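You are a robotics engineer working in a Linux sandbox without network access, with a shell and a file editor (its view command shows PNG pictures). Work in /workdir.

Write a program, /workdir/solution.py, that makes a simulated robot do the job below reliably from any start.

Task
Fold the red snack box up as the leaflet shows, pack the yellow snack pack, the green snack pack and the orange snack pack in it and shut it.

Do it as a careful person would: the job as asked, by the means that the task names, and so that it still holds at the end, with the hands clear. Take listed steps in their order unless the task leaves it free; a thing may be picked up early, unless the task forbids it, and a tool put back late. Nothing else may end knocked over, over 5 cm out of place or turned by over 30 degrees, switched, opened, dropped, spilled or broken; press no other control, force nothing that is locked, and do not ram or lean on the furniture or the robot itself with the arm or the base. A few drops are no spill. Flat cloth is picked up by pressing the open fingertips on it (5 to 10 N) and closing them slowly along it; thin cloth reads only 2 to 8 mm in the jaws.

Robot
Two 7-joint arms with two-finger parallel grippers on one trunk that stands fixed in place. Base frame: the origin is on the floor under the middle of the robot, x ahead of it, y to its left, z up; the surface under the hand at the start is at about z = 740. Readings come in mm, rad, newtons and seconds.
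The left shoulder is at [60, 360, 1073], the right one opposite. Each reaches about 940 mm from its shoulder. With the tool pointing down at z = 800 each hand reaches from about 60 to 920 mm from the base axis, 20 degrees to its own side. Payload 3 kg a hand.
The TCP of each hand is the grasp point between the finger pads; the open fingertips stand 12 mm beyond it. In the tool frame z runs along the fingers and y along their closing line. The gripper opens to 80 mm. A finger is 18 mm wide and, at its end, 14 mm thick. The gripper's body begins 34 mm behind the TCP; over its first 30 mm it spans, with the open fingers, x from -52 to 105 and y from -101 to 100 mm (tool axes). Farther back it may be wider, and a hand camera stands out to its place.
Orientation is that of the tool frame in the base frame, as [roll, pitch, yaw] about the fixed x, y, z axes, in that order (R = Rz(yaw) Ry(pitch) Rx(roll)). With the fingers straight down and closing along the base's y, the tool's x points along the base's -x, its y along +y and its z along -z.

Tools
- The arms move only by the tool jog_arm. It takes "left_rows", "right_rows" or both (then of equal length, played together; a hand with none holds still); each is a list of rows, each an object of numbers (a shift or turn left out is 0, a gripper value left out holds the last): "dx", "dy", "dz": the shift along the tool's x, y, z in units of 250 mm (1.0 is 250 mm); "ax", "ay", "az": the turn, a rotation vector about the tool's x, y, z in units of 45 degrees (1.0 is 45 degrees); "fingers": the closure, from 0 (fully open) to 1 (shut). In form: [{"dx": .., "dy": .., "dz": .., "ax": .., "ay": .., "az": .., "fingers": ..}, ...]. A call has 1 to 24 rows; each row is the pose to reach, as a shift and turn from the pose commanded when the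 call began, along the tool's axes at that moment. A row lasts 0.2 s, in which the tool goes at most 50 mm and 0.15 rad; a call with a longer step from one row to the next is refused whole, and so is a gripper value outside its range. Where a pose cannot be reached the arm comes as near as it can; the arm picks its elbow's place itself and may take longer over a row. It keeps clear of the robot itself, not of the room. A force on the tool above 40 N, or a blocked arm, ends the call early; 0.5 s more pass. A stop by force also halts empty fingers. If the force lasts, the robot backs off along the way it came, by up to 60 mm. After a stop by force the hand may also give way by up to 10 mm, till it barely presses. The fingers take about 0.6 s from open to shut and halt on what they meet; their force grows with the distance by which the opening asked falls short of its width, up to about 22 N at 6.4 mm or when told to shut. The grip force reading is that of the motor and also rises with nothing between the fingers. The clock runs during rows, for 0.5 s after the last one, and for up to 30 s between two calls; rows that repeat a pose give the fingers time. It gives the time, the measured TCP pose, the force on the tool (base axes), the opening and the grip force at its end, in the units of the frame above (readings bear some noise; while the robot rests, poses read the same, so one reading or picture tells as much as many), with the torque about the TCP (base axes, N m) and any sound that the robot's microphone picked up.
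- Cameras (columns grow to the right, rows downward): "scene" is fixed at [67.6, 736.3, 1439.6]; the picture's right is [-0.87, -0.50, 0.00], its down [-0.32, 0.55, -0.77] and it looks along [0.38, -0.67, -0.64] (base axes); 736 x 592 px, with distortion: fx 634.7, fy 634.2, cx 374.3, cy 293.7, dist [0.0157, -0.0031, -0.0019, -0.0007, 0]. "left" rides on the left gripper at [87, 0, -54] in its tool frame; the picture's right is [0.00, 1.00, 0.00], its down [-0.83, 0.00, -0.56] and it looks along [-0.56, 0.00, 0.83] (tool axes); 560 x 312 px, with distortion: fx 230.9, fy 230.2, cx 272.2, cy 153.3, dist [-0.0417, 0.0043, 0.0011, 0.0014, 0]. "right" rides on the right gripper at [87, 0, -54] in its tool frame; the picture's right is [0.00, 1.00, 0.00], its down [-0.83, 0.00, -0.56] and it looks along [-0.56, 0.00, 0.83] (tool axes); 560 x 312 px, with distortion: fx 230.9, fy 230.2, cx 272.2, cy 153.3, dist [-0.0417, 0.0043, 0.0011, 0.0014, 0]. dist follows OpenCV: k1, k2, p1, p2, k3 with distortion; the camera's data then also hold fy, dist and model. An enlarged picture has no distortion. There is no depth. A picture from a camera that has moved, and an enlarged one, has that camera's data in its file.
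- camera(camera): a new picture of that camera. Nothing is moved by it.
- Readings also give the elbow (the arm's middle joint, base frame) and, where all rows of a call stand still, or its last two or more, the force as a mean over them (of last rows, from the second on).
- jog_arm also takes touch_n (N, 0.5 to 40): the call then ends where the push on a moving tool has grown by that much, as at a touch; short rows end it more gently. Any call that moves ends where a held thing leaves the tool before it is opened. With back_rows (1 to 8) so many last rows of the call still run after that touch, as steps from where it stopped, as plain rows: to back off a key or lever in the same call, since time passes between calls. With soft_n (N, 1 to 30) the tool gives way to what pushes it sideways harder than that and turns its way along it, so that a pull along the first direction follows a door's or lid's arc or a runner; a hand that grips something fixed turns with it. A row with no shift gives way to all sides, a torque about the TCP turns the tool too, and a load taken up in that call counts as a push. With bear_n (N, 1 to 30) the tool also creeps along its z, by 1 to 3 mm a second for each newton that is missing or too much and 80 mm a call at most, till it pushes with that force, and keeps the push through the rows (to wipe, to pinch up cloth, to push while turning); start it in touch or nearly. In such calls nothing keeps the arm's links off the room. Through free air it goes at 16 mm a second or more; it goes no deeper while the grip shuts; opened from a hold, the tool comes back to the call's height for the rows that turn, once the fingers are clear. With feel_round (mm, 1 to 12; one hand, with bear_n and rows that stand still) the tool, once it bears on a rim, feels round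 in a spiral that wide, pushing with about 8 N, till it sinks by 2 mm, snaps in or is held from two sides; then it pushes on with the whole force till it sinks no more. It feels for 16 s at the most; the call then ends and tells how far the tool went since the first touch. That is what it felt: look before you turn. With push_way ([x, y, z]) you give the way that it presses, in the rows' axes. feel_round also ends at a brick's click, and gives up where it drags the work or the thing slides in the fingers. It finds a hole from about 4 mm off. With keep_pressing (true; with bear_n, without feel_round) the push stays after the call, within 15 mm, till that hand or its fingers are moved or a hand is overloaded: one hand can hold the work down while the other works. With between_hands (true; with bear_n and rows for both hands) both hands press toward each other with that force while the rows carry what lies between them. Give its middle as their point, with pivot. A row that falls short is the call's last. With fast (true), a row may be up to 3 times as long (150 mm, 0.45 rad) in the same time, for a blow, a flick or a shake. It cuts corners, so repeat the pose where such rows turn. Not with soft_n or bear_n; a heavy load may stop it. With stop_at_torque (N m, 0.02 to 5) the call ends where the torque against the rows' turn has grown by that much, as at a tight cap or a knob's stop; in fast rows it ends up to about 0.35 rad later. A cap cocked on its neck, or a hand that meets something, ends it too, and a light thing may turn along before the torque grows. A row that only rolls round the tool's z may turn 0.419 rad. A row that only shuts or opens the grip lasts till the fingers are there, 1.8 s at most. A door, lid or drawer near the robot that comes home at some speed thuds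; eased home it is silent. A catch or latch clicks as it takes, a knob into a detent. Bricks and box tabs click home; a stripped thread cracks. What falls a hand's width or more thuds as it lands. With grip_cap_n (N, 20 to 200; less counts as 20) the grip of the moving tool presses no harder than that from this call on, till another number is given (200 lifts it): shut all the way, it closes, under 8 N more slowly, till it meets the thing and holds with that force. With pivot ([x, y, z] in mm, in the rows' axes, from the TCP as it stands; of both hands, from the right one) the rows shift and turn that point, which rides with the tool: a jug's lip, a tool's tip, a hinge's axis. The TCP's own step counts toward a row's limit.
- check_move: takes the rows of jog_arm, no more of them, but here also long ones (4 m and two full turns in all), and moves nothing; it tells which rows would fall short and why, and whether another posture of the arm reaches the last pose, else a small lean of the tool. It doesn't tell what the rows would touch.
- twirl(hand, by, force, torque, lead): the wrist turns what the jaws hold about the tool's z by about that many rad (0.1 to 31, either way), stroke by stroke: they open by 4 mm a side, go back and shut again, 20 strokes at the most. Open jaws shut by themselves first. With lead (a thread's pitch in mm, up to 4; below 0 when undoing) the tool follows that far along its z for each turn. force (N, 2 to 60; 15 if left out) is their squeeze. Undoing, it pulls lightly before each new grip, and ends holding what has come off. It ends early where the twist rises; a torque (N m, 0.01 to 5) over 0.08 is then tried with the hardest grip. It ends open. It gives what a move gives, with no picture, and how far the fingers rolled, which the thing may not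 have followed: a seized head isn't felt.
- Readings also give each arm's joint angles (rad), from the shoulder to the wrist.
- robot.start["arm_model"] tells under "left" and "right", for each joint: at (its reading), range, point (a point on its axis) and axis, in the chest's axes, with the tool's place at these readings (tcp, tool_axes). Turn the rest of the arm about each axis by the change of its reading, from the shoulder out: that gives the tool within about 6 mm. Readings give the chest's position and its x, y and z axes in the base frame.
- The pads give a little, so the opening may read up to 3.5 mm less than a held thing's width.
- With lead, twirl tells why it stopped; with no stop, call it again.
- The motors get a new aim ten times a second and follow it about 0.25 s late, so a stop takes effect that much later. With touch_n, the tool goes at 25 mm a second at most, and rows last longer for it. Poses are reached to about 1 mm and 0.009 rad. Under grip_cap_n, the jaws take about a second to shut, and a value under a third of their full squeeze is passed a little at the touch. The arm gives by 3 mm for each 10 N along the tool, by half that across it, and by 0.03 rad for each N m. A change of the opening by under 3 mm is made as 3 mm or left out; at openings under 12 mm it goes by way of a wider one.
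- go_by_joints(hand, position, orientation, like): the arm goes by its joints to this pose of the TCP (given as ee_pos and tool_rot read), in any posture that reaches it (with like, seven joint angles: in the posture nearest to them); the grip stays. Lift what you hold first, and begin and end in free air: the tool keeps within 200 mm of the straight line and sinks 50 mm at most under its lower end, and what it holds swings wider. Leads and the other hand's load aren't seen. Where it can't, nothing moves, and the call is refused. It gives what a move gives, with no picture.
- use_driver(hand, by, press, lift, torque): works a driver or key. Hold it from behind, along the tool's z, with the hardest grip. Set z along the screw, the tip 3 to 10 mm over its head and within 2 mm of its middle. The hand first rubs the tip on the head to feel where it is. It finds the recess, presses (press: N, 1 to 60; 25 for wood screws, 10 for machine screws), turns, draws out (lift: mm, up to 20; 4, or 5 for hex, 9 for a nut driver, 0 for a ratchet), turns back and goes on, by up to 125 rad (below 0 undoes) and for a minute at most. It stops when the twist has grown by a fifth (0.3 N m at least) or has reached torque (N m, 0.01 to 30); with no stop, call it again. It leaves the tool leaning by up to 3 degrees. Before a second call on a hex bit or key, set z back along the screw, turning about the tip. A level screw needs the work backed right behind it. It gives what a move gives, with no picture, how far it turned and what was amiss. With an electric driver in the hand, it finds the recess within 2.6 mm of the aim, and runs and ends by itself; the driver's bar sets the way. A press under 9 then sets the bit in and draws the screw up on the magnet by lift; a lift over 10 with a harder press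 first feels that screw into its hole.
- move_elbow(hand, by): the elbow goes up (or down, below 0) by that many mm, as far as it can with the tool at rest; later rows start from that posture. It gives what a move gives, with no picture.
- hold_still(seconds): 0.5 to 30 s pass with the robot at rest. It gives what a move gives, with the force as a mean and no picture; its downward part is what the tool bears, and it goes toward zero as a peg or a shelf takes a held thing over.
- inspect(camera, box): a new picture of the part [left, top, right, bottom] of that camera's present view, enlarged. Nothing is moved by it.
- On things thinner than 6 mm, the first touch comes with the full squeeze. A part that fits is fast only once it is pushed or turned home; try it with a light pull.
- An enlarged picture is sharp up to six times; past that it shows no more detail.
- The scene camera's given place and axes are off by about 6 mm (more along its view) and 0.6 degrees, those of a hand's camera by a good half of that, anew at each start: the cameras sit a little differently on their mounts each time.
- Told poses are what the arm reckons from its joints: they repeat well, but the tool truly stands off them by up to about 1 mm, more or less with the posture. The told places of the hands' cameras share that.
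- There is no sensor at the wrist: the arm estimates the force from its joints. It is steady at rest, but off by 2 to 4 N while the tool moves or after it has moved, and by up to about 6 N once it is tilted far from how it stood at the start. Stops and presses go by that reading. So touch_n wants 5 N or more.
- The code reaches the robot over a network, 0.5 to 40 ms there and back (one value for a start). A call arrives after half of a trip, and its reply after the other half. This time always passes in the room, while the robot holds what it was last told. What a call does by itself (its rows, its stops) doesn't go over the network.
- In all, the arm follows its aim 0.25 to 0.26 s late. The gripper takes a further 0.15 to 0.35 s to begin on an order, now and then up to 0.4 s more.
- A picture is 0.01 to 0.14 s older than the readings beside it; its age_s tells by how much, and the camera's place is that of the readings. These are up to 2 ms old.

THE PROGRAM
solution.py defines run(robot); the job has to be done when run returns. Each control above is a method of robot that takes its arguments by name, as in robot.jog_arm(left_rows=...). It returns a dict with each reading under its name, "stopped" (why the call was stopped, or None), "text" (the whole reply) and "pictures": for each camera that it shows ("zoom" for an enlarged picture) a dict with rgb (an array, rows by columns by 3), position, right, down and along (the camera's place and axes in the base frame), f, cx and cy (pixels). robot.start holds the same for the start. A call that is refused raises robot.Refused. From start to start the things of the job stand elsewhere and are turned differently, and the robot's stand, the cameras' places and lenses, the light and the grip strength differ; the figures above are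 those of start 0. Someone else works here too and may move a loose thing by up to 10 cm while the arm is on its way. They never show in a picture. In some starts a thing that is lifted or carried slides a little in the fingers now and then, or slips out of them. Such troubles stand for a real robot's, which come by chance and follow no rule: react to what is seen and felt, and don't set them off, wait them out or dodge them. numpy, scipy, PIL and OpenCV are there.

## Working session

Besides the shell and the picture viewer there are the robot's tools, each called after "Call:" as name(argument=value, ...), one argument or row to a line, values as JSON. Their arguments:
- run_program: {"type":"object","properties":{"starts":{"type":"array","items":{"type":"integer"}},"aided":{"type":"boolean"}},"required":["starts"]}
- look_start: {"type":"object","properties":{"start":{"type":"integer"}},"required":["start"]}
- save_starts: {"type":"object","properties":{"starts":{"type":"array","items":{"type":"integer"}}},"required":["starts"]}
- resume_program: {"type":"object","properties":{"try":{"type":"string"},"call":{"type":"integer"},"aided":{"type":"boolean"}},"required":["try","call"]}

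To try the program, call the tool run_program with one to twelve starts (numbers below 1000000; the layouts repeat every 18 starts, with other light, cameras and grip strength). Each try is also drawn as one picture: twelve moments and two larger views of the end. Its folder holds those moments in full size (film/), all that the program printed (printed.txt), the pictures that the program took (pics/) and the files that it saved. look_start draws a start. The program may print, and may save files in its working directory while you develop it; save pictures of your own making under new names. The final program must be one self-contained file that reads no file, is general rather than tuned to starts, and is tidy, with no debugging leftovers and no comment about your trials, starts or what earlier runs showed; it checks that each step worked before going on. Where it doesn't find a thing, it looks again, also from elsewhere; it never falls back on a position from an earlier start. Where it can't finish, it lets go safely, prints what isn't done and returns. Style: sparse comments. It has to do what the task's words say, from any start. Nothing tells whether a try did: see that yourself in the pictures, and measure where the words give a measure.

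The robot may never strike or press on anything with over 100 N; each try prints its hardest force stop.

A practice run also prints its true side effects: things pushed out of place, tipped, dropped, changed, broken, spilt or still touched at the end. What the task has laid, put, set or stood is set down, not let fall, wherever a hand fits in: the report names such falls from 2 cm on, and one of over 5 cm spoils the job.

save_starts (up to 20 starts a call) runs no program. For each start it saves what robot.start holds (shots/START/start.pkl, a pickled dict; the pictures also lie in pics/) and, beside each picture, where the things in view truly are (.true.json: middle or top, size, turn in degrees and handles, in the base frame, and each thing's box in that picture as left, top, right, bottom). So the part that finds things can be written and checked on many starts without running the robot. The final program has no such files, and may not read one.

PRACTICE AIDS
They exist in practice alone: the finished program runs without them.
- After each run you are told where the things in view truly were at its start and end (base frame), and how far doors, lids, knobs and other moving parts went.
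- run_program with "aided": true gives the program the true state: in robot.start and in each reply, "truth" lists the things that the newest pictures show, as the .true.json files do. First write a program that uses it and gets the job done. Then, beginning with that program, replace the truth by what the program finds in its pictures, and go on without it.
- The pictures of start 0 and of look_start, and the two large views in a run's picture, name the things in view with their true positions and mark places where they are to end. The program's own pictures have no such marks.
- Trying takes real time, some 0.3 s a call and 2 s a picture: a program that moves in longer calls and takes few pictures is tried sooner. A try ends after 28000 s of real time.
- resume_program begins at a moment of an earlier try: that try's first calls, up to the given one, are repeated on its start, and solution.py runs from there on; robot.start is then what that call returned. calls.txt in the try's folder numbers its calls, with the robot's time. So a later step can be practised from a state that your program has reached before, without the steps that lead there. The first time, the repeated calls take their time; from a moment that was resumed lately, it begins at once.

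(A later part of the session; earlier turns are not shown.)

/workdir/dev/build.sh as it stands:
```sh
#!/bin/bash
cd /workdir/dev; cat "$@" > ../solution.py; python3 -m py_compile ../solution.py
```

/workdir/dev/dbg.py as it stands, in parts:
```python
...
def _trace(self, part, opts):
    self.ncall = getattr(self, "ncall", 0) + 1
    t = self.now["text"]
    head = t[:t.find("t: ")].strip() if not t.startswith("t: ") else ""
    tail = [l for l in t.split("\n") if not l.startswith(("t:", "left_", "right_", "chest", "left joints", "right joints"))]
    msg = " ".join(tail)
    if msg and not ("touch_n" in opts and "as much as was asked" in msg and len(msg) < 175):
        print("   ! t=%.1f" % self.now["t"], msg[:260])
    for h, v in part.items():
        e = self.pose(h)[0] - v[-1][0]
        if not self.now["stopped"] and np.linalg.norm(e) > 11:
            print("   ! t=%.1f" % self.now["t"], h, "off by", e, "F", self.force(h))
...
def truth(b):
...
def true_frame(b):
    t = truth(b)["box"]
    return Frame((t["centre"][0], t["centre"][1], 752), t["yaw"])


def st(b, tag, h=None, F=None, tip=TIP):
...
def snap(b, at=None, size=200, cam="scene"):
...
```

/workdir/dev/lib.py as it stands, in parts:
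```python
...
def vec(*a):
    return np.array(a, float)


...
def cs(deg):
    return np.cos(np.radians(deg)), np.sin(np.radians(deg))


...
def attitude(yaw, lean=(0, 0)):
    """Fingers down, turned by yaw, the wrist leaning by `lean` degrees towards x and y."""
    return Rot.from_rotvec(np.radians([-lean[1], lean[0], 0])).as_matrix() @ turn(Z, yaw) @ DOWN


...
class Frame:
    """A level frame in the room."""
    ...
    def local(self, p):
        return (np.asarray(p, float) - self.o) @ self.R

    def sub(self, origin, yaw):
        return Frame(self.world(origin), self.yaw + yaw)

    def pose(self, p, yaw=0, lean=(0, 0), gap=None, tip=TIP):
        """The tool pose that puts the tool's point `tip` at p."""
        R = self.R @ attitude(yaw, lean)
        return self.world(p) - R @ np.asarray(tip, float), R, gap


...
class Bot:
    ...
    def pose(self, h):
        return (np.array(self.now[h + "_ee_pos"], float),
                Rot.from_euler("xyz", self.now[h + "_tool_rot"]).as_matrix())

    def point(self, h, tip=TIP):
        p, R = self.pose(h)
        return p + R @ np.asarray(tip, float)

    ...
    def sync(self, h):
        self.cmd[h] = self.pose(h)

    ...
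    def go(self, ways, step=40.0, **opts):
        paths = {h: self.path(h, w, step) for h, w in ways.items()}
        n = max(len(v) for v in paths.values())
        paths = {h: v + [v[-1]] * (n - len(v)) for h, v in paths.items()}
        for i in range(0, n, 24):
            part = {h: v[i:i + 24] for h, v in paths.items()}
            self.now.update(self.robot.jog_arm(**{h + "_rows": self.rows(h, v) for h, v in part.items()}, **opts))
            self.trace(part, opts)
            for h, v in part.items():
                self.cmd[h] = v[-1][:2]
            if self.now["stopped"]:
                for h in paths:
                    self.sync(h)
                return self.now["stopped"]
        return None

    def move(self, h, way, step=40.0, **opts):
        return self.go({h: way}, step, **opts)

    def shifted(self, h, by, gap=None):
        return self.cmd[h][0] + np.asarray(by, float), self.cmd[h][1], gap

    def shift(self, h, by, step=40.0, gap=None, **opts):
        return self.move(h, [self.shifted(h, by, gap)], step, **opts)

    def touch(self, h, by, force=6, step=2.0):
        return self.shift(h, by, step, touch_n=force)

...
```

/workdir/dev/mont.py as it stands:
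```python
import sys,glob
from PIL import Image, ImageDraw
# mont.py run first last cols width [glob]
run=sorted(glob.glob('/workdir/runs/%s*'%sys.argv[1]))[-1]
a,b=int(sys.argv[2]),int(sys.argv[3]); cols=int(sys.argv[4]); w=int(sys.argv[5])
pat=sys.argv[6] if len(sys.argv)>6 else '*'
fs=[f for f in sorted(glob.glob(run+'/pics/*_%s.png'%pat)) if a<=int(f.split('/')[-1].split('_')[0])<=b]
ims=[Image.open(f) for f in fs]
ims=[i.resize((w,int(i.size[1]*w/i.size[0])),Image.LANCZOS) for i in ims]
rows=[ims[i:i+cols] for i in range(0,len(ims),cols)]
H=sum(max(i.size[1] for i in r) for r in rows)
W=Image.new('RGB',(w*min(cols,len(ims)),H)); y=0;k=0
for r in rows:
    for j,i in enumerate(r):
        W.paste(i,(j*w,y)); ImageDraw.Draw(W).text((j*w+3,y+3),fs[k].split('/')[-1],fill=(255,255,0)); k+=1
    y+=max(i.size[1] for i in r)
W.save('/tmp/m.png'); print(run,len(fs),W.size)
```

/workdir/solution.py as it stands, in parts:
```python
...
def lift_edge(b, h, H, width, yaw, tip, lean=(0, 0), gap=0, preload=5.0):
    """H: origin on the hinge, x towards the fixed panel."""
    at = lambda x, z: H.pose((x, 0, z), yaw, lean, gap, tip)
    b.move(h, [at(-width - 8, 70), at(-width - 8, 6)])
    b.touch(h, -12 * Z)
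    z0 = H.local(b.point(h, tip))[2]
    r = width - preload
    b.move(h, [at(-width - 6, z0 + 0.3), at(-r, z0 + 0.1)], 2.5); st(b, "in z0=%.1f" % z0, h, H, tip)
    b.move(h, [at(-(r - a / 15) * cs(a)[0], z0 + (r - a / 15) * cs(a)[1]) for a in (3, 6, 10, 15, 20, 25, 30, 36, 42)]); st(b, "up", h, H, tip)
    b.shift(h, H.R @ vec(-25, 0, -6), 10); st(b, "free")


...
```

Call:
run_program(
  starts=[0,5,2],
  aided=true,
)

```text
start 0: the program ran to its end; ended at 33 s after 17 calls; force stops 0; side effects: none; picture: runs/014_start0/film.png
truly, at the start (base frame, mm): red snack box middle [435.0, 100.0, 753.0], turned -5.0 degrees; yellow snack pack middle [572.0, -180.0, 762.0], turned -95.0 degrees; red snack box inside top [435.0, 102.0, 755.0], turned -5.0 degrees; green snack pack middle [419.0, -254.0, 762.0], turned -88.0 degrees; orange snack pack middle [360.0, -230.0, 762.0], turned -89.0 degrees; order box leaflet middle [758.0, 45.0, 873.0], turned -79.0 degrees; red snack box right back ear middle [556.0, 205.0, 753.0], turned to 0.0 degrees (shut 90.0, open 0.0); red snack box right side middle [545.0, 90.0, 753.0], turned to 0.0 degrees (shut 90.0, open 0.0); red snack box right lid wing middle [557.0, 320.0, 753.0], turned to 0.0 degrees (shut 90.0, open 0.0); red snack box inner wall middle [418.0, -70.0, 753.0], turned to 0.0 degrees (shut 90.0, open 0.0); red snack box back wall middle [446.0, 216.0, 753.0], turned to -0.0 degrees (shut 90.0, open 0.0); red snack box wall top middle [421.0, -43.0, 753.0], turned to -0.0 degrees (shut 90.0, open 0.0); order box board middle [445.0, 70.0, 746.0], turned -90.0 degrees; red snack box lid middle [456.0, 327.0, 753.0], turned to 0.0 degrees (shut 90.0, open 0.0); red snack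 box right front ear middle [534.0, -27.0, 753.0], turned to -0.0 degrees (shut 90.0, open 0.0); red snack box front wall middle [424.0, -15.0, 753.0], turned to -0.0 degrees (shut 90.0, open 0.0)
truly, at the end (base frame, mm): red snack box middle [439.0, 100.0, 753.0], turned -5.0 degrees; yellow snack pack middle [572.0, -180.0, 762.0], turned -95.0 degrees; red snack box inside top [439.0, 102.0, 755.0], turned -5.0 degrees; green snack pack middle [419.0, -254.0, 762.0], turned -88.0 degrees; orange snack pack middle [360.0, -230.0, 762.0], turned -89.0 degrees; red snack box left side middle [328.0, 110.0, 754.0], turned to 0.1 degrees (shut 90.0, open 0.0); order box board middle [445.0, 70.0, 746.0], turned -90.0 degrees; red snack box right side middle [550.0, 91.0, 754.0], turned to 0.0 degrees (shut 90.0, open 0.0); red snack box left front ear middle [318.0, -7.0, 754.0], turned to 0.0 degrees (shut 90.0, open 0.0); red snack box front wall middle [429.0, -15.0, 753.0], turned to 0.0 degrees (shut 90.0, open 0.0); red snack box back wall middle [449.0, 216.0, 753.0], turned to -0.0 degrees (shut 90.0, open 0.0); red snack box right back ear middle [560.0, 206.0, 754.0], turned to 0.0 degrees (shut 90.0, open 0.0); red snack box right front ear middle [539.0, -26.0, 754.0], turned to 0.0 degrees (shut 90.0, open 0.0); red snack box left back ear middle [339.0, 225.0, 754.0], turned to 0.0 degrees (shut 90.0, open 0.0); red snack box wall top middle [426.0, -43.0, 753.0], turned to -0.0 degrees (shut 90.0, open 0.0); red snack box inner wall middle [424.0, -71.0, 753.0], turned to -0.0 degrees (shut 90.0, open 0.0)
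truly, parts that move: red snack box right back ear turns from 90 (shut) to 0 (open) degrees: 0 at the start, 0 to 0 on the way, 0 at the end; red snack box right side turns from 90 (shut) to 0 (open) degrees: 0 at the start, 0 to 0 on the way, 0 at the end; red snack box right lid wing turns from 90 (shut) to 0 (open) degrees: 0 at the start, 0 to 0 on the way, 0 at the end; red snack box inner wall turns from 90 (shut) to 0 (open) degrees: 0 at the start, 0 to 0 on the way, -0 at the end; red snack box back wall turns from 90 (shut) to 0 (open) degrees: -0 at the start, -0 to -0 on the way, -0 at the end; red snack box wall top turns from 90 (shut) to 0 (open) degrees: -0 at the start, -0 to -0 on the way, -0 at the end; red snack box lid turns from 90 (shut) to 0 (open) degrees: 0 at the start, 0 to 0 on the way, 0 at the end; red snack box right front ear turns from 90 (shut) to 0 (open) degrees: -0 at the start, -0 to -0 on the way, 0 at the end
hold t=10 [44.9 -0.3  5.4] F[-4.5  4.8 20.6] box 435,100,753 y-5 t0 
in z0=0.2 t=16 [-43.1   0.3   0.1] F[-1.2  0.3 -1.7] box 439,101,753 y-5 t0 
up t=18 [-30.    0.2  26.8] F[-1.3  1.  -1.2] box 439,101,753 y-5 t0 
free t=19 box 439,101,753 y-5 t0 
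90 t=26 [-8.7  0.3 35. ] F[-0.9  1.2 -2.1] box 439,100,753 y-5 t0 
top t=28 [22.2  0.7 21.7] F[-1.4 -0.3 -1.3] box 439,100,753 y-5 t0 
rest t=32 box 439,100,753 y-5 t0

start 5: the program ran to its end; ended at 32 s after 17 calls; force stops 1, the hardest at 40 N; side effects: none; picture: runs/014_start5/film.png
truly, at the start (base frame, mm): red snack box middle [636.0, 153.0, 753.0], turned -1.0 degrees; yellow snack pack middle [758.0, -195.0, 762.0], turned 14.0 degrees; red snack box inside top [636.0, 155.0, 755.0], turned -1.0 degrees; green snack pack middle [720.0, -82.0, 762.0], turned 11.0 degrees; orange snack pack middle [479.0, -183.0, 762.0], turned -68.0 degrees; red snack box left side middle [525.0, 154.0, 753.0], turned to 0.0 degrees (shut 90.0, open 0.0); red snack box left back ear middle [526.0, 270.0, 753.0], turned to 0.0 degrees (shut 90.0, open 0.0); red snack box left front ear middle [524.0, 37.0, 753.0], turned to -0.0 degrees (shut 90.0, open 0.0); order box board middle [636.0, 160.0, 746.0], turned -91.0 degrees; red snack box back wall middle [637.0, 270.0, 753.0], turned to -0.0 degrees (shut 90.0, open 0.0); red snack box front wall middle [635.0, 37.0, 753.0], turned to -0.0 degrees (shut 90.0, open 0.0); red snack box inner wall middle [635.0, -18.0, 753.0], turned to 0.0 degrees (shut 90.0, open 0.0); red snack box wall top middle [635.0, 9.0, 753.0], turned to -0.0 degrees (shut 90.0, open 0.0); red snack box left lid wing middle [537.0, 385.0, 753.0], turned to 0.0 degrees (shut 90.0, open 0.0); red snack box right side middle [747.0, 152.0, 753.0], turned to 0.0 degrees (shut 90.0, open 0.0); red snack box lid middle [638.0, 381.0, 753.0], turned to 0.0 degrees (shut 90.0, open 0.0)
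truly, at the end (base frame, mm): red snack box middle [644.0, 154.0, 753.0], turned 0.0 degrees; yellow snack pack middle [758.0, -195.0, 762.0], turned 14.0 degrees; red snack box inside top [644.0, 156.0, 755.0], turned 0.0 degrees; green snack pack middle [720.0, -82.0, 762.0], turned 11.0 degrees; orange snack pack middle [479.0, -183.0, 762.0], turned -68.0 degrees; red snack box left side middle [533.0, 154.0, 754.0], turned to 0.5 degrees (shut 90.0, open 0.0); order box board middle [636.0, 160.0, 746.0], turned -91.0 degrees; red snack box right side middle [755.0, 154.0, 754.0], turned to 0.0 degrees (shut 90.0, open 0.0); red snack box left front ear middle [533.0, 36.0, 754.0], turned to 0.0 degrees (shut 90.0, open 0.0); red snack box front wall middle [644.0, 38.0, 753.0], turned to 0.0 degrees (shut 90.0, open 0.0); red snack box back wall middle [644.0, 270.0, 753.0], turned to -0.0 degrees (shut 90.0, open 0.0); red snack box right front ear middle [755.0, 37.0, 754.0], turned to 0.0 degrees (shut 90.0, open 0.0); red snack box right back ear middle [755.0, 270.0, 754.0], turned to 0.0 degrees (shut 90.0, open 0.0); red snack box left back ear middle [533.0, 269.0, 754.0], turned to 0.0 degrees (shut 90.0, open 0.0); red snack box wall top middle [644.0, 10.0, 754.0], turned to -0.0 degrees (shut 90.0, open 0.0); red snack box inner wall middle [644.0, -18.0, 754.0], turned to -0.0 degrees (shut 90.0, open 0.0)
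truly, parts that move: red snack box left side turns from 90 (shut) to 0 (open) degrees: 0 at the start, 0 to 0.5 on the way, 0.5 at the end; red snack box left back ear turns from 90 (shut) to 0 (open) degrees: 0 at the start, 0 to 0 on the way, 0 at the end; red snack box left front ear turns from 90 (shut) to 0 (open) degrees: -0 at the start, -0 to -0 on the way, 0 at the end; red snack box back wall turns from 90 (shut) to 0 (open) degrees: -0 at the start, -0 to -0 on the way, -0 at the end; red snack box front wall turns from 90 (shut) to 0 (open) degrees: -0 at the start, -0 to -0 on the way, 0 at the end; red snack box inner wall turns from 90 (shut) to 0 (open) degrees: 0 at the start, 0 to 0 on the way, -0 at the end; red snack box wall top turns from 90 (shut) to 0 (open) degrees: -0 at the start, -0 to -0 on the way, -0 at the end; red snack box left lid wing turns from 90 (shut) to 0 (open) degrees: 0 at the start, 0 to 0 on the way, 0 at the end
hold t=10 [46.   0.5  6.3] F[-4.3  2.6 15.8] box 637,153,753 y0 t0 
in z0=0.3 t=15 [-42.7   0.2   0.6] F[-1.9 -0.6  1. ] box 643,154,753 y0 t0 
up t=18 [-29.2  -0.4  27.7] F[-0.3 -0.3  0.7] box 643,154,753 y0 t0 
free t=19 box 643,154,753 y0 t0 
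   ! t=24.0 stops so far: 1, the hardest at 40 N stopped in row 3 (right hand): the force on the tool passed its limit at 40 N (the readings are from after the stop); the commanded pose is now the measured one
90 t=24 [-62.8   0.5   3.7] F[-0.7 -0.7  2.6] box 644,154,753 y0 t0 
   ! t=27.9 stops so far: 1, the hardest at 40 N
top t=28 [22.8 -0.2 22.1] F[-1.7 -2.9  1.8] box 644,154,753 y0 t0 
   ! t=30.0 stops so far: 1, the hardest at 40 N
   ! t=30.9 stops so far: 1, the hardest at 40 N
rest t=31 box 644,154,753 y0 t0 
   ! t=31.9 stops so far: 1, the hardest at 40 N

start 2: the program ran to its end; ended at 32 s after 17 calls; force stops 0; side effects: none; picture: runs/014_start2/film.png
truly, at the start (base frame, mm): red snack box middle [447.0, 275.0, 753.0], turned -5.0 degrees; yellow snack pack middle [596.0, -65.0, 762.0], turned -53.0 degrees; red snack box inside top [447.0, 277.0, 755.0], turned -5.0 degrees; green snack pack middle [489.0, -92.0, 762.0], turned -92.0 degrees; orange snack pack middle [359.0, -80.0, 762.0], turned -108.0 degrees; red snack box right back ear middle [568.0, 380.0, 753.0], turned to 0.0 degrees (shut 90.0, open 0.0); red snack box right lid wing middle [569.0, 495.0, 753.0], turned to 0.0 degrees (shut 90.0, open 0.0); red snack box back wall middle [458.0, 391.0, 753.0], turned to -0.0 degrees (shut 90.0, open 0.0); red snack box lid middle [468.0, 502.0, 753.0], turned to 0.0 degrees (shut 90.0, open 0.0); red snack box inner wall middle [431.0, 104.0, 753.0], turned to 0.0 degrees (shut 90.0, open 0.0); red snack box wall top middle [433.0, 132.0, 753.0], turned to -0.0 degrees (shut 90.0, open 0.0); red snack box right side middle [558.0, 265.0, 753.0], turned to 0.0 degrees (shut 90.0, open 0.0); red snack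 box right front ear middle [546.0, 148.0, 753.0], turned to -0.0 degrees (shut 90.0, open 0.0); red snack box left lid wing middle [368.0, 514.0, 753.0], turned to 0.0 degrees (shut 90.0, open 0.0); red snack box left back ear middle [347.0, 401.0, 753.0], turned to 0.0 degrees (shut 90.0, open 0.0); red snack box lid flap middle [478.0, 608.0, 753.0], turned to -0.0 degrees (shut 90.0, open 0.0)
truly, at the end (base frame, mm): red snack box middle [450.0, 275.0, 753.0], turned -5.0 degrees; yellow snack pack middle [596.0, -65.0, 762.0], turned -53.0 degrees; red snack box inside top [450.0, 277.0, 755.0], turned -5.0 degrees; green snack pack middle [489.0, -92.0, 762.0], turned -92.0 degrees; orange snack pack middle [359.0, -80.0, 762.0], turned -108.0 degrees; red snack box left side middle [356.0, 284.0, 777.0], turned to 69.3 degrees (shut 90.0, open 0.0); red snack box right side middle [561.0, 265.0, 754.0], turned to 1.4 degrees (shut 90.0, open 0.0); order box board middle [490.0, 208.0, 746.0], turned -90.0 degrees; red snack box left front ear middle [344.0, 167.0, 776.0], turned to -0.8 degrees (shut 90.0, open 0.0); red snack box front wall middle [439.0, 159.0, 754.0], turned to 0.2 degrees (shut 90.0, open 0.0); red snack box back wall middle [461.0, 391.0, 754.0], turned to 0.0 degrees (shut 90.0, open 0.0); red snack box right back ear middle [572.0, 380.0, 754.0], turned to 0.1 degrees (shut 90.0, open 0.0); red snack box right front ear middle [550.0, 148.0, 754.0], turned to 0.0 degrees (shut 90.0, open 0.0); red snack box left back ear middle [366.0, 399.0, 776.0], turned to -0.8 degrees (shut 90.0, open 0.0); red snack box wall top middle [437.0, 132.0, 754.0], turned to -0.0 degrees (shut 90.0, open 0.0); red snack box inner wall middle [434.0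, 104.0, 754.0], turned to -0.0 degrees (shut 90.0, open 0.0)
truly, parts that move: red snack box right back ear turns from 90 (shut) to 0 (open) degrees: 0 at the start, 0 to 0.1 on the way, 0.1 at the end; red snack box right lid wing turns from 90 (shut) to 0 (open) degrees: 0 at the start, 0 to 0 on the way, 0 at the end; red snack box back wall turns from 90 (shut) to 0 (open) degrees: -0 at the start, -0 to -0 on the way, 0 at the end; red snack box lid turns from 90 (shut) to 0 (open) degrees: 0 at the start, 0 to 0 on the way, 0 at the end; red snack box inner wall turns from 90 (shut) to 0 (open) degrees: 0 at the start, 0 to 0 on the way, -0 at the end; red snack box wall top turns from 90 (shut) to 0 (open) degrees: -0 at the start, -0 to -0 on the way, -0 at the end; red snack box right side turns from 90 (shut) to 0 (open) degrees: 0 at the start, 0 to 1.4 on the way, 1.4 at the end; red snack box right front ear turns from 90 (shut) to 0 (open) degrees: -0 at the start, -0 to -0 on the way, 0 at the end
hold t=10 [45.8 -0.5  6. ] F[-7.8  1.5 23.4] box 447,275,753 y-5 t0 
in z0=-4.8 t=15 [-46.9   0.   -4. ] F[-3.4  0.6 -0.9] box 448,275,753 y-5 t0 
up t=18 [-35.8   0.1  21.3] F[-8.7 -0.1 -1.4] box 451,275,753 y-5 t0 nS=31
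free t=19 box 451,275,753 y-5 t0 nS=11
90 t=26 [-13.    0.5  35.4] F[-4.8 -0.7  0.1] box 451,275,753 y-5 t0 nS=85
top t=28 [18.7  1.2 25.5] F[-6.7 -2.5  6.2] box 451,275,753 y-5 t0 nS=137 nFE=-4 nBE=-4
rest t=31 box 451,275,753 y-5 t0 nS=69
```

```bash
cd /workdir/dev
python3 - <<'EOF'
s=open('dbg.py').read()
s=s.replace('''    msg = " ".join(tail)
''','''    msg = " ".join(l for l in tail if not l.startswith("stops so far"))
    if "bear_n" in opts and not self.now["stopped"]: msg = ""
''')
open('dbg.py','w').write(s)
EOF
cat > fold.py <<'EOF'

OUTER = (0, 14, 12)


def hold(b, h, pose, force=28, above=60):
    p, R, gap = pose
    b.move(h, [(p + above * Z, R, gap), (p + 7 * Z, R, gap)])
    b.touch(h, -16 * Z, 7, 3)
    b.move(h, [b.shifted(h, 0)] * 5, bear_n=force, keep_pressing=True, push_way=list(R.T @ -Z))


def release(b, h, by=(0, 0, 70)):
    b.move(h, [b.shifted(h, 12 * Z), b.shifted(h, by)])
    b.sync(h)


def drag(b, h, F, G):
    p, R, gap = F.pose((0, 0, 3), 0, gap=80)
    b.move(h, [(p + 60 * Z, R, gap), (p + 7 * Z, R, gap)])
    b.touch(h, -16 * Z, 7, 3)
    z = F.local(b.point(h))[2]
    b.move(h, [F.pose((0, 0, z - 3)), G.pose((0, 0, z - 3))], 10)
    b.shift(h, 60 * Z)


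def lift_edge(b, h, H, width, yaw, preload=5.0, angles=(3, 6, 10, 15, 20, 25, 30, 36, 42)):
    """H: origin on the hinge, x towards the fixed panel."""
    tip = vec(0, 14 * np.sign(attitude(yaw)[0, 1]), 12)
    at = lambda x, z: H.pose((x, 0, z), yaw, (0, 0), 0, tip)
    b.move(h, [at(-width - 8, 70), at(-width - 8, 6)])
    b.touch(h, -12 * Z)
    z0 = H.local(b.point(h, tip))[2]
    r = width - preload
    b.move(h, [at(-width - 6, z0 + 0.3), at(-r, z0 + 0.1)], 2.5); st(b, "in z0=%.1f" % z0, h, H, tip)
    b.move(h, [at(-(r - a / 15) * cs(a)[0], z0 + (r - a / 15) * cs(a)[1]) for a in angles]); st(b, "up", h, H, tip)
    b.move(h, [b.shifted(h, H.R @ vec(-25, 0, -4)), b.shifted(h, H.R @ vec(-25, 0, 40))], 15); st(b, "free")


def overfold(b, h, H, width, yaw, top, lean=(-20, 0), gap=40):
    def at(a):
        c, s = cs(a)
        r = width - np.interp(a, (10, 70, 110), (0, 2, 9))
        drop = np.interp(a, (10, 25, 70, 110), (6, 10, 8, 0))
        return H.pose((-r * c - 1.5 * s, 0, max(3.5, 1.5 + r * s - 1.5 * c - drop)), yaw, lean, gap, (-9, 0, 10))
    p, R, _ = at(15)
    b.move(h, [(p + H.R @ vec(-12, 0, 60), R, gap), (p + H.R @ vec(-12, 0, 2), R, gap)])
    b.move(h, [at(a) for a in np.arange(15, 91, 7.5)], 7); st(b, "90", h, H)
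    b.move(h, [at(a) for a in np.linspace(97, top, 8)], 7); st(b, "top", h, H)
    b.move(h, [at(a) for a in np.linspace(top, 60, 6)], 12)
    b.shift(h, H.R @ vec(-10, 0, 60)); st(b, "rest")


def fold_sides(b):
    F = true_frame(b)
    b.move("left", [F.pose((45, 0, 100), -180, (20, 0), 80)])
    hold(b, "left", F.pose((45, 0, 5), -180, (20, 0), 80))
    lift_edge(b, "right", true_frame(b).sub((-86.5, -15, 0), 0), 48.5, 90)
    overfold(b, "right", true_frame(b).sub((-86.5, -15, 0), 0), 48.5, 0, 150)
    release(b, "left")
    F = true_frame(b)
    b.go({"left": [F.pose((150, 30, 100), -180, (20, 0), 0), F.pose((150, 30, 100), -90)], "right": [F.pose((-35, 0, 100), 0, (-15, 0), 80)]})
    hold(b, "right", F.pose((-35, 0, 4.5), 0, (-15, 0), 80))
    lift_edge(b, "left", true_frame(b).sub((86.5, 15, 0), 180), 48.5, 90)
    overfold(b, "left", true_frame(b).sub((86.5, 15, 0), 180), 48.5, 0, 150)
    release(b, "right")


def fold_ear(b, h, F, su, sv, yaw):
    """su, sv: the corner's signs."""
    tip = lambda gap: vec(0, gap / 2 * np.sign(-su * attitude(yaw)[0, 1]), 12)
    at = lambda inward, out, gap, z=24: F.pose((su * (86.5 - inward), sv * (88.4 + out), z), yaw, (0, 0), gap, tip(gap))
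    b.move(h, [at(-42, 36, 0, 75), at(-42, 36, 0)])
    b.move(h, [at(-14, 38, 0), at(4, 34, 0), at(18, 24, 0), at(26, 12, 0)], 6); st(b, "ear 90", h, F)
    b.move(h, [at(26, 12, g) for g in (10, 20, 30, 40, 50, 55, 55)])
    b.move(h, [at(32, 0, 55), at(32, -20, 55), at(28, -36, 55)], 6); st(b, "ear 130", h, F)
    b.move(h, [at(g - 3, -36, g) for g in (30, 24, 18, 18, 18, 18)], 6); st(b, "ear pinch %.1f" % b.now[h + "_opening"], h, F)
    b.move(h, [at(30, -36, 55), at(30, -36, 55), at(30, -36, 55), at(30, -36, 55, 75)], 12); st(b, "ear rest")


def fold_ears(b):
    F = true_frame(b)
    b.go({"left": [F.pose((0, 230, 120), -90, gap=80)], "right": [F.pose((-120, -130, 100), 90, gap=0)]})
    hold(b, "left", F.pose((0, 180, 3), -90, gap=80), 15)
    fold_ear(b, "right", true_frame(b), -1, -1, 90)
    fold_ear(b, "right", true_frame(b), 1, -1, 90)
    release(b, "left")
    F = true_frame(b)
    b.go({"right": [F.pose((0, -150, 100), 90, gap=80)], "left": [F.pose((-120, 130, 100), -90, gap=0)]})
    hold(b, "right", F.pose((0, -170, 3), 90, gap=80), 15)
    fold_ear(b, "left", true_frame(b), -1, 1, -90)
    fold_ear(b, "left", true_frame(b), 1, 1, -90)
    release(b, "right")
EOF
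cat > e3.py <<'EOF'

def run(robot):
    b = Bot(robot)
    F = true_frame(b); board = truth(b)["board"]["centre"]
    b.go({"right": [F.pose((-150, -200, 150), 90)], "left": [F.pose((0, 0, 150), 0, gap=80)]})
    G = Frame((board[0] - 50, F.o[1] + 30, 752), 0)
    drag(b, "left", F, G); st(b, "dragged %s" % G.o)
    snap(b, G.o, 250)
    fold_sides(b)
    snap(b, G.o, 200)
    fold_ears(b)
    b.go({"right": [G.pose((0, -300, 150), 0)], "left": [G.pose((0, 300, 250), 0)]})
    snap(b, G.o, 200); st(b, "end")
EOF
./build.sh lib.py dbg.py fold.py e3.py
```

```text
(no output)
```

Call:
run_program(
  starts=[4],
  aided=true,
)

```text
start 4: the program ran to its end; ended at 150 s after 74 calls; force stops 2, the hardest at 44 N; side effects: none; picture: runs/015_start4/film.png
truly, at the start (base frame, mm): red snack box middle [495.0, 63.0, 753.0], turned 0.0 degrees; yellow snack pack middle [547.0, -252.0, 762.0], turned 86.0 degrees; red snack box inside top [495.0, 65.0, 755.0], turned 0.0 degrees; green snack pack middle [651.0, -264.0, 762.0], turned 78.0 degrees; orange snack pack middle [365.0, -304.0, 762.0], turned 155.0 degrees; red snack box left side middle [384.0, 63.0, 753.0], turned to 0.0 degrees (shut 90.0, open 0.0); order box board middle [495.0, 70.0, 746.0], turned -90.0 degrees; red snack box left back ear middle [384.0, 179.0, 753.0], turned to 0.0 degrees (shut 90.0, open 0.0); red snack box left front ear middle [384.0, -54.0, 753.0], turned to -0.0 degrees (shut 90.0, open 0.0); red snack box inner wall middle [495.0, -108.0, 753.0], turned to 0.0 degrees (shut 90.0, open 0.0); red snack box back wall middle [495.0, 180.0, 753.0], turned to -0.0 degrees (shut 90.0, open 0.0); red snack box front wall middle [495.0, -53.0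, 753.0], turned to -0.0 degrees (shut 90.0, open 0.0); red snack box wall top middle [495.0, -81.0, 753.0], turned to -0.0 degrees (shut 90.0, open 0.0); red snack box right side middle [606.0, 64.0, 753.0], turned to 0.0 degrees (shut 90.0, open 0.0); red snack box left lid wing middle [394.0, 294.0, 753.0], turned to 0.0 degrees (shut 90.0, open 0.0); red snack box right back ear middle [606.0, 179.0, 753.0], turned to 0.0 degrees (shut 90.0, open 0.0)
truly, at the end (base frame, mm): red snack box middle [412.0, 99.0, 753.0], turned -6.0 degrees; yellow snack pack middle [547.0, -252.0, 762.0], turned 86.0 degrees; red snack box inside top [412.0, 100.0, 755.0], turned -6.0 degrees; green snack pack middle [651.0, -264.0, 762.0], turned 78.0 degrees; orange snack pack middle [365.0, -304.0, 762.0], turned 155.0 degrees; red snack box inner wall middle [395.0, -72.0, 754.0], turned to 0.1 degrees (shut 90.0, open 0.0); red snack box right front ear middle [489.0, -26.0, 779.0], turned to 11.7 degrees (shut 90.0, open 0.0); red snack box wall top middle [398.0, -45.0, 753.0], turned to 0.0 degrees (shut 90.0, open 0.0); red snack box front wall middle [400.0, -17.0, 753.0], turned to -0.0 degrees (shut 90.0, open 0.0); red snack box lid flap middle [445.0, 431.0, 754.0], turned to 0.1 degrees (shut 90.0, open 0.0); red snack box left front ear middle [314.0, -9.0, 779.0], turned to 14.6 degrees (shut 90.0, open 0.0); red snack box lid middle [434.0, 325.0, 753.0], turned to 0.0 degrees (shut 90.0, open 0.0); red snack box right lid wing middle [535.0, 318.0, 754.0], turned to 0.1 degrees (shut 90.0, open 0.0); red snack box left lid wing middle [334.0, 338.0, 754.0], turned to 0.2 degrees (shut 90.0, open 0.0); order box board middle [495.0, 70.0, 746.0], turned -90.0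 degrees; red snack box right back ear middle [518.0, 204.0, 776.0], turned to -2.5 degrees (shut 90.0, open 0.0)
truly, parts that move: red snack box left side turns from 90 (shut) to 0 (open) degrees: 0 at the start, 0 to 141.3 on the way, 71.8 at the end; red snack box left back ear turns from 90 (shut) to 0 (open) degrees: 0 at the start, -11.8 to 13.7 on the way, 6.1 at the end; red snack box left front ear turns from 90 (shut) to 0 (open) degrees: -0 at the start, -11.8 to 32.5 on the way, 14.6 at the end; red snack box inner wall turns from 90 (shut) to 0 (open) degrees: 0 at the start, 0 to 1.9 on the way, 0.1 at the end; red snack box back wall turns from 90 (shut) to 0 (open) degrees: -0 at the start, -1.1 to 3.6 on the way, -0 at the end; red snack box front wall turns from 90 (shut) to 0 (open) degrees: -0 at the start, -9.5 to -0 on the way, -0 at the end; red snack box wall top turns from 90 (shut) to 0 (open) degrees: -0 at the start, -0.1 to 5.6 on the way, 0 at the end; red snack box right side turns from 90 (shut) to 0 (open) degrees: 0 at the start, 0 to 141.9 on the way, 71 at the end
 -13.3] F [-0.9 -0.2 -1.8]
ear 90 t=85 [ -60.8 -107.1   26.2] F[ -6.3 -22.   10.7] box 475,91,757 y2 t2 nS=107 nFE=32 nBE=-3 fBE=-4 FW=-10 WT=6 IW=2 BW=2
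ear 130 t=90 [-85.1 -60.4  23.7] F[ -3.2 -24.2   5.4] box 491,123,754 y5 t0 nS=102 nFE=14 nBE=-3 fBE=-4 FW=-2
ear pinch 18.1 t=92 [-78.7 -56.6  25.2] F[ -0.2 -12.7   3.6] box 485,125,755 y2 t1 nS=100 nFE=14 nBE=-3 fBE=-4 FW=-2
ear rest t=94 box 493,127,768 y5 t7 nS=94 nFE=14 nBE=-4 fBE=-3 BW=4 LID=4
   ! t=100.0 stopped in row 15 (right hand): the force on the tool passed its limit at 40 N (the readings are from after the stop); the commanded pose is now the measured one
ear 90 t=100 [  65.2 -108.9   27.3] F[-1.8 -0.6 -0.2] box 465,145,754 y-1 t0 fS=81 fFE=18 nBE=-4 fBE=-3
ear 130 t=104 [ 86.  -52.2  23.3] F[-1.4 -2.8 -0.4] box 440,181,753 y-3 t0 nS=72 fS=73 fFE=17 nBE=-4 fBE=-3
ear pinch 17.8 t=106 [ 80.3 -52.7  23.9] F[-1.7 -1.2  0.2] box 438,181,753 y-3 t0 nS=72 fS=73 fFE=17 nBE=-4 fBE=-3
ear rest t=108 box 438,181,753 y-3 t0 nS=72 fS=73 fFE=17 nBE=-4 fBE=-3
ear 90 t=121 [-60.  102.4  25.1] F[-2.7  6.4  2.2] box 460,169,754 y-10 t0 nS=101 nFE=13 fFE=17 nBE=14
   ! t=125.5 stopped in row 10 (left hand): the force on the tool passed its limit at 44 N (the readings are from after the stop); the commanded pose is now the measured one
ear 130 t=126 [-85.3  69.1  26. ] F[-0.4 -0.5 -3.6] box 473,141,754 y-12 t0 nS=84 fS=72 nFE=14 fFE=17 nBE=6
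ear pinch 17.8 t=128 [-80.4  53.   23.7] F[-1.3  0.1 -0.6] box 459,108,753 y-20 t0 nS=72 fS=72 nFE=15 fFE=17 nBE=6
ear rest t=130 box 465,106,754 y-21 t0 nS=72 fS=72 nFE=15 fFE=17 nBE=6
ear 90 t=137 [60.9 97.4 23.1] F[-0.5  0.1 -1.5] box 422,103,753 y-10 t0 nS=72 fS=74 nFE=15 fFE=12 fBE=-2
   ! t=140.6 left hand out of reach, approached as far as the arm can: row 4 (row 4: the arm would meet the other arm; short by 4.0 mm and 0.0 rad)
   ! t=140.6 left off by [ 8.3 31.3 -0.6] F [-0.2 -0.1 -2.1]
ear 130 t=141 [82.5 84.7 23.4] F[-0.2 -0.1 -2.1] box 414,100,753 y-7 t0 nS=72 fS=72 nFE=15 fFE=12 fBE=-2
   ! t=142.5 left off by [ 7.3 31.5 -1. ] F [-0.1 -1.6 -0.8]
ear pinch 17.8 t=142 [75.9 84.5 23. ] F[-0.1 -1.6 -0.8] box 412,99,753 y-6 t0 nS=72 fS=71 nFE=15 fFE=12 fBE=-2
   ! t=144.6 left off by [ 7.7 31.4 -1.2] F [-0.6 -0.4 -1. ]
ear rest t=145 box 412,99,753 y-6 t0 nS=72 fS=71 nFE=15 fFE=12 fBE=-2
   ! t=146.3 right off by [  2.  -10.9  -0.6] F [ 0.4 -0.9 -1.3]
   ! t=149.8 left off by [12.  31.6  1.1] F [-0.8 -1.1 -2.2]
end t=150 box 412,99,753 y-6 t0 nFE=15 fFE=12 fBE=-2
```

```bash
cd /workdir; head -22 runs/015_start4/printed.txt | cut -c1-200; sed -n 28,42p runs/015_start4/calls.txt | tr '\n' ';'; python3 dev/mont.py 015 1 200 3 480 zoom
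```

```text
dragged [445.  93. 752.] t=9 box 458,82,753 y-2 t0 
in z0=-5.7 t=25 [-46.7  -0.3  -5.5] F[-5.6 -0.9  1. ] box 459,81,753 y-2 t0 
up t=27 [-36.2  -1.1  19.8] F[-9.8 -1.  -2.6] box 461,80,753 y-2 t0 nS=31
free t=29 box 461,80,753 y-2 t0 nS=11
90 t=35 [-12.8  -0.6  34.9] F[-6.5  0.6 -1. ] box 462,80,753 y-2 t0 nS=83
top t=37 [20.6  0.5 22.7] F[-10.2  -0.6  10. ] box 462,80,753 y-2 t0 nS=141 nFE=-12 nBE=-12
rest t=41 box 462,80,753 y-2 t0 nS=72 nFE=-3 nBE=-3
   ! t=42.1 left off by [  0.   -0.6 -11.8] F [ 0.3 -0.6 -0.8]
in z0=0.3 t=54 [-47.1  -0.7   1.2] F[10.4 -1.1 -2.2] box 461,81,753 y-2 t0 nS=72 nFE=-3 nBE=-3
up t=57 [-35.7  -1.5  31. ] F[13.6  0.7  1.2] box 460,82,753 y-2 t0 nS=72 fS=39 nFE=-3 nBE=-3
free t=58 box 460,82,753 y-2 t0 nS=72 fS=15 nFE=-3 nBE=-3
90 t=65 [-10.9  -0.8  35.3] F[ 4.1  1.  -0.6] box 460,82,753 y-2 t0 nS=72 fS=89 nFE=-3 nBE=-3
top t=67 [20.1 -0.3 22.9] F[11.6 -0.7 10.2] box 460,82,753 y-2 t0 nS=72 fS=142 nFE=-3 fFE=-13 nBE=-3 fBE=-13
rest t=71 box 460,82,753 y-2 t0 nS=72 fS=73 nFE=-3 fFE=-4 nBE=-3 fBE=-4
   ! t=72.5 right off by [  0.2  -0.8 -13.3] F [-0.9 -0.2 -1.8]
ear 90 t=85 [ -60.8 -107.1   26.2] F[ -6.3 -22.   10.7] box 475,91,757 y2 t2 nS=107 nFE=32 nBE=-3 fBE=-4 FW=-10 WT=6 IW=2 BW=2
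ear 130 t=90 [-85.1 -60.4  23.7] F[ -3.2 -24.2   5.4] box 491,123,754 y5 t0 nS=102 nFE=14 nBE=-3 fBE=-4 FW=-2
ear pinch 18.1 t=92 [-78.7 -56.6  25.2] F[ -0.2 -12.7   3.6] box 485,125,755 y2 t1 nS=100 nFE=14 nBE=-3 fBE=-4 FW=-2
ear rest t=94 box 493,127,768 y5 t7 nS=94 nFE=14 nBE=-4 fBE=-3 BW=4 LID=4
   ! t=100.0 stopped in row 15 (right hand): the force on the tool passed its limit at 40 N (the readings are from after the stop); the commanded pose is now the measured one
ear 90 t=100 [  65.2 -108.9   27.3] F[-1.8 -0.6 -0.2] box 465,145,754 y-1 t0 fS=81 fFE=18 nBE=-4 fBE=-3
ear 130 t=104 [ 86.  -52.2  23.3] F[-1.4 -2.8 -0.4] box 440,181,753 y-3 t0 nS=72 fS=73 fFE=17 nBE=-4 fBE=-3
28 52.8 s jog_arm;29 54.5 s jog_arm;30 56.9 s jog_arm;31 58.4 s jog_arm;32 61.9 s jog_arm;33 64.8 s jog_arm;34 67.0 s jog_arm;35 69.7 s jog_arm;36 71.4 s jog_arm;37 72.5 s jog_arm;38 72.5 s inspect;39 76.4 s jog_arm;40 77.9 s jog_arm;41 79.2 s jog_arm;42 80.8 s jog_arm;/workdir/runs/015_start4 3 (1440, 384)
```

View /tmp/m.png

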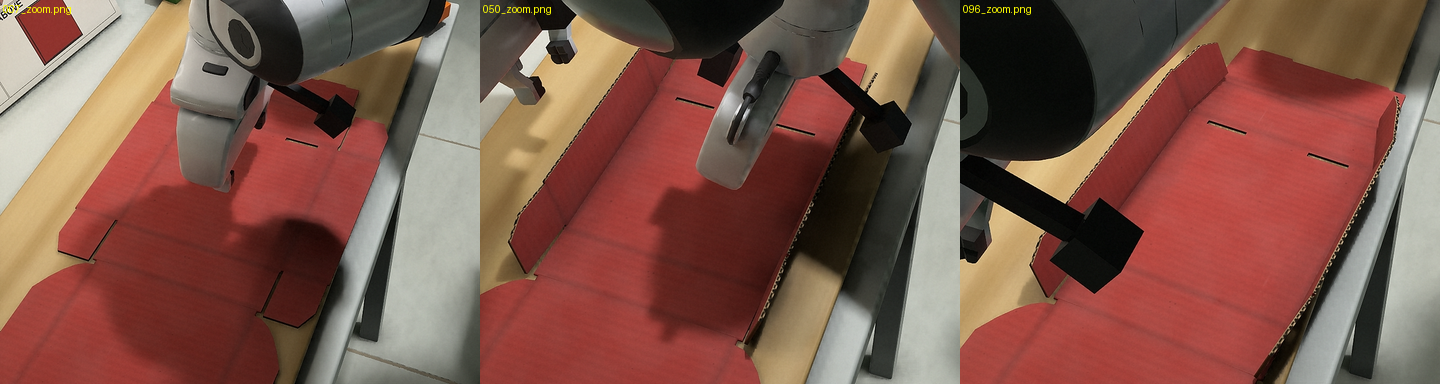

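```bash
cd /workdir/dev
python3 - <<'EOF'
s=open('lib.py').read()
s=s.replace('''            if self.now["stopped"]:
                for h in paths:
                    self.sync(h)
                return self.now["stopped"]
''','''            trouble = self.now["stopped"] or ("out of reach" if "out of reach" in self.now["text"] else None)
            if trouble:
                for h in paths:
                    self.sync(h)
                return trouble
''')
open('lib.py','w').write(s)
s=open('fold.py').read()
i=s.index('def fold_ear(')
s=s[:i]+'''def fold_ear(b, h, F, su, sv, yaw, side=78, top=150):
    """su, sv: the corner's signs."""
    c, s = cs(side)
    up, inward = vec(su * c, 0, s), vec(-su * s, 0, c)

    def at(a, gap, height=22, r=38):
        p = vec(su * 86.5, sv * 88.4, 1.5) + height * up + r * (sv * cs(a)[0] * Y + cs(a)[1] * inward)
        return F.pose(p, yaw + su * sv * a, (su * (90 - side), 0), gap)
    b.move(h, [at(0, 34, 80), at(0, 34)], 25)
    b.move(h, [at(0, 5)])
    b.move(h, [at(a, 5) for a in np.linspace(0, 90, 13)]); st(b, "ear 90 T%s" % b.now[h + "_ft_torque"], h, F)
    b.move(h, [at(a, 5) for a in np.linspace(97, top, 9)]); st(b, "ear top", h, F)
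    b.move(h, [at(a, 5) for a in np.linspace(top, 80, 11)])
    b.move(h, [at(80, 24)])
    b.move(h, [at(80, 24, 85)]); st(b, "ear rest")


def fold_ears(b):
    F = true_frame(b)
    b.go({"left": [F.pose((0, 230, 120), -90, gap=80)], "right": [F.pose((-100, -130, 100), 90, gap=34)]})
    hold(b, "left", F.pose((0, 180, 3), -90, gap=80), 15)
    fold_ear(b, "right", true_frame(b), -1, -1, 90)
    fold_ear(b, "right", true_frame(b), 1, -1, 90)
    release(b, "left")
    F = true_frame(b)
    b.go({"right": [F.pose((0, -150, 100), 90, gap=80)], "left": [F.pose((-100, 130, 100), -90, gap=34)]})
    hold(b, "right", F.pose((0, -170, 3), 90, (0, -15), gap=80), 15)
    fold_ear(b, "left", true_frame(b), -1, 1, -90)
    fold_ear(b, "left", true_frame(b), 1, 1, -90)
    release(b, "right")
'''
open('fold.py','w').write(s)
EOF
cat > e3.py <<'EOF'

def run(robot):
    b = Bot(robot)
    G = true_frame(b)
    fold_ears(b)
    b.go({"right": [G.pose((0, -300, 150), 0)], "left": [G.pose((-100, 400, 250), 0)]})
    snap(b, G.o, 200); st(b, "end")
EOF
./build.sh lib.py dbg.py fold.py e3.py
```

```text
(no output)
```

Call:
resume_program(
  try="015_start4",
  call=37,
  aided=true,
)

```text
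start 4: the program ran to its end; ended at 152 s after 41 calls; force stops 0; side effects: none; picture: runs/016_start4/film.png
truly, at the start (base frame, mm): red snack box middle [495.0, 63.0, 753.0], turned 0.0 degrees; yellow snack pack middle [547.0, -252.0, 762.0], turned 86.0 degrees; red snack box inside top [495.0, 65.0, 755.0], turned 0.0 degrees; green snack pack middle [651.0, -264.0, 762.0], turned 78.0 degrees; orange snack pack middle [365.0, -304.0, 762.0], turned 155.0 degrees; red snack box left side middle [384.0, 63.0, 753.0], turned to 0.0 degrees (shut 90.0, open 0.0); order box board middle [495.0, 70.0, 746.0], turned -90.0 degrees; red snack box left back ear middle [384.0, 179.0, 753.0], turned to 0.0 degrees (shut 90.0, open 0.0); red snack box left front ear middle [384.0, -54.0, 753.0], turned to -0.0 degrees (shut 90.0, open 0.0); red snack box inner wall middle [495.0, -108.0, 753.0], turned to 0.0 degrees (shut 90.0, open 0.0); red snack box back wall middle [495.0, 180.0, 753.0], turned to -0.0 degrees (shut 90.0, open 0.0); red snack box front wall middle [495.0, -53.0, 753.0], turned to -0.0 degrees (shut 90.0, open 0.0); red snack box wall top middle [495.0, -81.0, 753.0], turned to -0.0 degrees (shut 90.0, open 0.0); red snack box right side middle [606.0, 64.0, 753.0], turned to 0.0 degrees (shut 90.0, open 0.0); red snack box left lid wing middle [394.0, 294.0, 753.0], turned to 0.0 degrees (shut 90.0, open 0.0); red snack box right back ear middle [606.0, 179.0, 753.0], turned to 0.0 degrees (shut 90.0, open 0.0)
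truly, at the end (base frame, mm): red snack box middle [460.0, 82.0, 754.0], turned -2.0 degrees; yellow snack pack middle [547.0, -252.0, 762.0], turned 86.0 degrees; red snack box inside top [460.0, 83.0, 755.0], turned -2.0 degrees; green snack pack middle [651.0, -264.0, 762.0], turned 78.0 degrees; orange snack pack middle [365.0, -304.0, 762.0], turned 155.0 degrees; red snack box inner wall middle [455.0, -90.0, 754.0], turned to 0.4 degrees (shut 90.0, open 0.0); red snack box wall top middle [456.0, -63.0, 754.0], turned to 0.6 degrees (shut 90.0, open 0.0); red snack box front wall middle [457.0, -35.0, 754.0], turned to -1.2 degrees (shut 90.0, open 0.0); red snack box left front ear middle [389.0, -12.0, 787.0], turned to 74.0 degrees (shut 90.0, open 0.0); red snack box right front ear middle [525.0, -15.0, 787.0], turned to 76.6 degrees (shut 90.0, open 0.0); red snack box lid flap middle [470.0, 415.0, 754.0], turned to 0.0 degrees (shut 90.0, open 0.0); red snack box left lid wing middle [366.0, 315.0, 754.0], turned to 0.0 degrees (shut 90.0, open 0.0); red snack box lid middle [467.0, 309.0, 753.0], turned to -0.0 degrees (shut 90.0, open 0.0); order box board middle [495.0, 70.0, 746.0], turned -90.0 degrees; red snack box left side middle [365.0, 85.0, 777.0], turned to 70.2 degrees (shut 90.0, open 0.0); red snack box right side middle [555.0, 79.0, 777.0], turned to 71.1 degrees (shut 90.0, open 0.0)
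truly, parts that move: red snack box left side turns from 90 (shut) to 0 (open) degrees: 0 at the start, 0 to 141.3 on the way, 70.2 at the end; red snack box left back ear turns from 90 (shut) to 0 (open) degrees: 0 at the start, -11.8 to 143.2 on the way, 73.9 at the end; red snack box left front ear turns from 90 (shut) to 0 (open) degrees: -0 at the start, -11.8 to 143.6 on the way, 74 at the end; red snack box inner wall turns from 90 (shut) to 0 (open) degrees: 0 at the start, 0 to 1.2 on the way, 0.4 at the end; red snack box back wall turns from 90 (shut) to 0 (open) degrees: -0 at the start, -3.4 to 0.6 on the way, 0.3 at the end; red snack box front wall turns from 90 (shut) to 0 (open) degrees: -0 at the start, -2.5 to 0.7 on the way, -1.2 at the end; red snack box wall top turns from 90 (shut) to 0 (open) degrees: -0 at the start, -0.1 to 0.8 on the way, 0.6 at the end; red snack box right side turns from 90 (shut) to 0 (open) degrees: 0 at the start, 0 to 141.9 on the way, 71.1 at the end
ear 90 T[0.25, -0.37, 0.02] t=87 [-53.3 -87.9  31.7] F[-2.3 -1.  -1.1] box 461,81,754 y-2 t0 nS=76 nFE=89 nBE=-3 fBE=-4
ear top t=89 [-71.4 -55.8  28.3] F[ 2.5 -0.2  0.5] box 461,81,753 y-2 t0 nS=70 nFE=144 nBE=-3 fBE=-4
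   ! t=90.4 stopped in row 5 (right hand): the held thing left the tool; the commanded pose is now the measured one
ear rest t=94 box 461,82,753 y-2 t0 nS=71 nFE=74 nBE=-3 fBE=-4
ear 90 T[0.13, 0.08, -0.1] t=102 [ 54.4 -88.2  30.8] F[ 2.6 -1.4  1.6] box 461,81,753 y-2 t0 fS=76 fFE=89 fBE=-4
ear top t=105 [ 72.8 -54.9  27.2] F[-0.4  0.2  2.7] box 461,81,753 y-2 t0 fS=69 fFE=145 nBE=-3 fBE=-4
   ! t=106.9 stopped in row 6 (right hand): the held thing left the tool; the commanded pose is now the measured one
ear rest t=110 box 461,81,754 y-2 t0 fS=71 fFE=77 nBE=-3 fBE=-4
ear 90 T[0.02, -0.35, 0.0] t=125 [-52.8  88.3  30.6] F[-2.6  0.5 -1.3] box 461,82,754 y-2 t0 nS=75 nFE=74 fFE=77 nBE=88
ear top t=127 [-71.2  54.9  26.4] F[-0.6 -0.2 -1.2] box 461,82,754 y-2 t0 nS=68 fS=71 nFE=74 fFE=77 nBE=143
   ! t=129.5 stopped in row 8 (left hand): the held thing left the tool; the commanded pose is now the measured one
ear rest t=132 box 461,82,754 y-2 t0 nS=70 nFE=74 fFE=77 nBE=74
ear 90 T[-0.02, -0.22, -0.12] t=140 [54.  88.4 31.3] F[-0.9 -0.1 -2.6] box 461,82,754 y-2 t0 fS=76 nFE=74 fFE=77 nBE=74 fBE=88
ear top t=143 [72.7 55.3 27.3] F[-2.5 -0.7 -1.1] box 461,82,754 y-2 t0 nS=70 fS=68 nFE=74 fFE=77 nBE=74 fBE=144
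   ! t=144.8 stopped in row 7 (left hand): the held thing left the tool; the commanded pose is now the measured one
ear rest t=147 box 460,82,754 y-2 t0 fS=71 nFE=74 fFE=77 nBE=74 fBE=76
end t=152 box 460,82,754 y-2 t0 nS=70 fS=71 nFE=74 fFE=77
```

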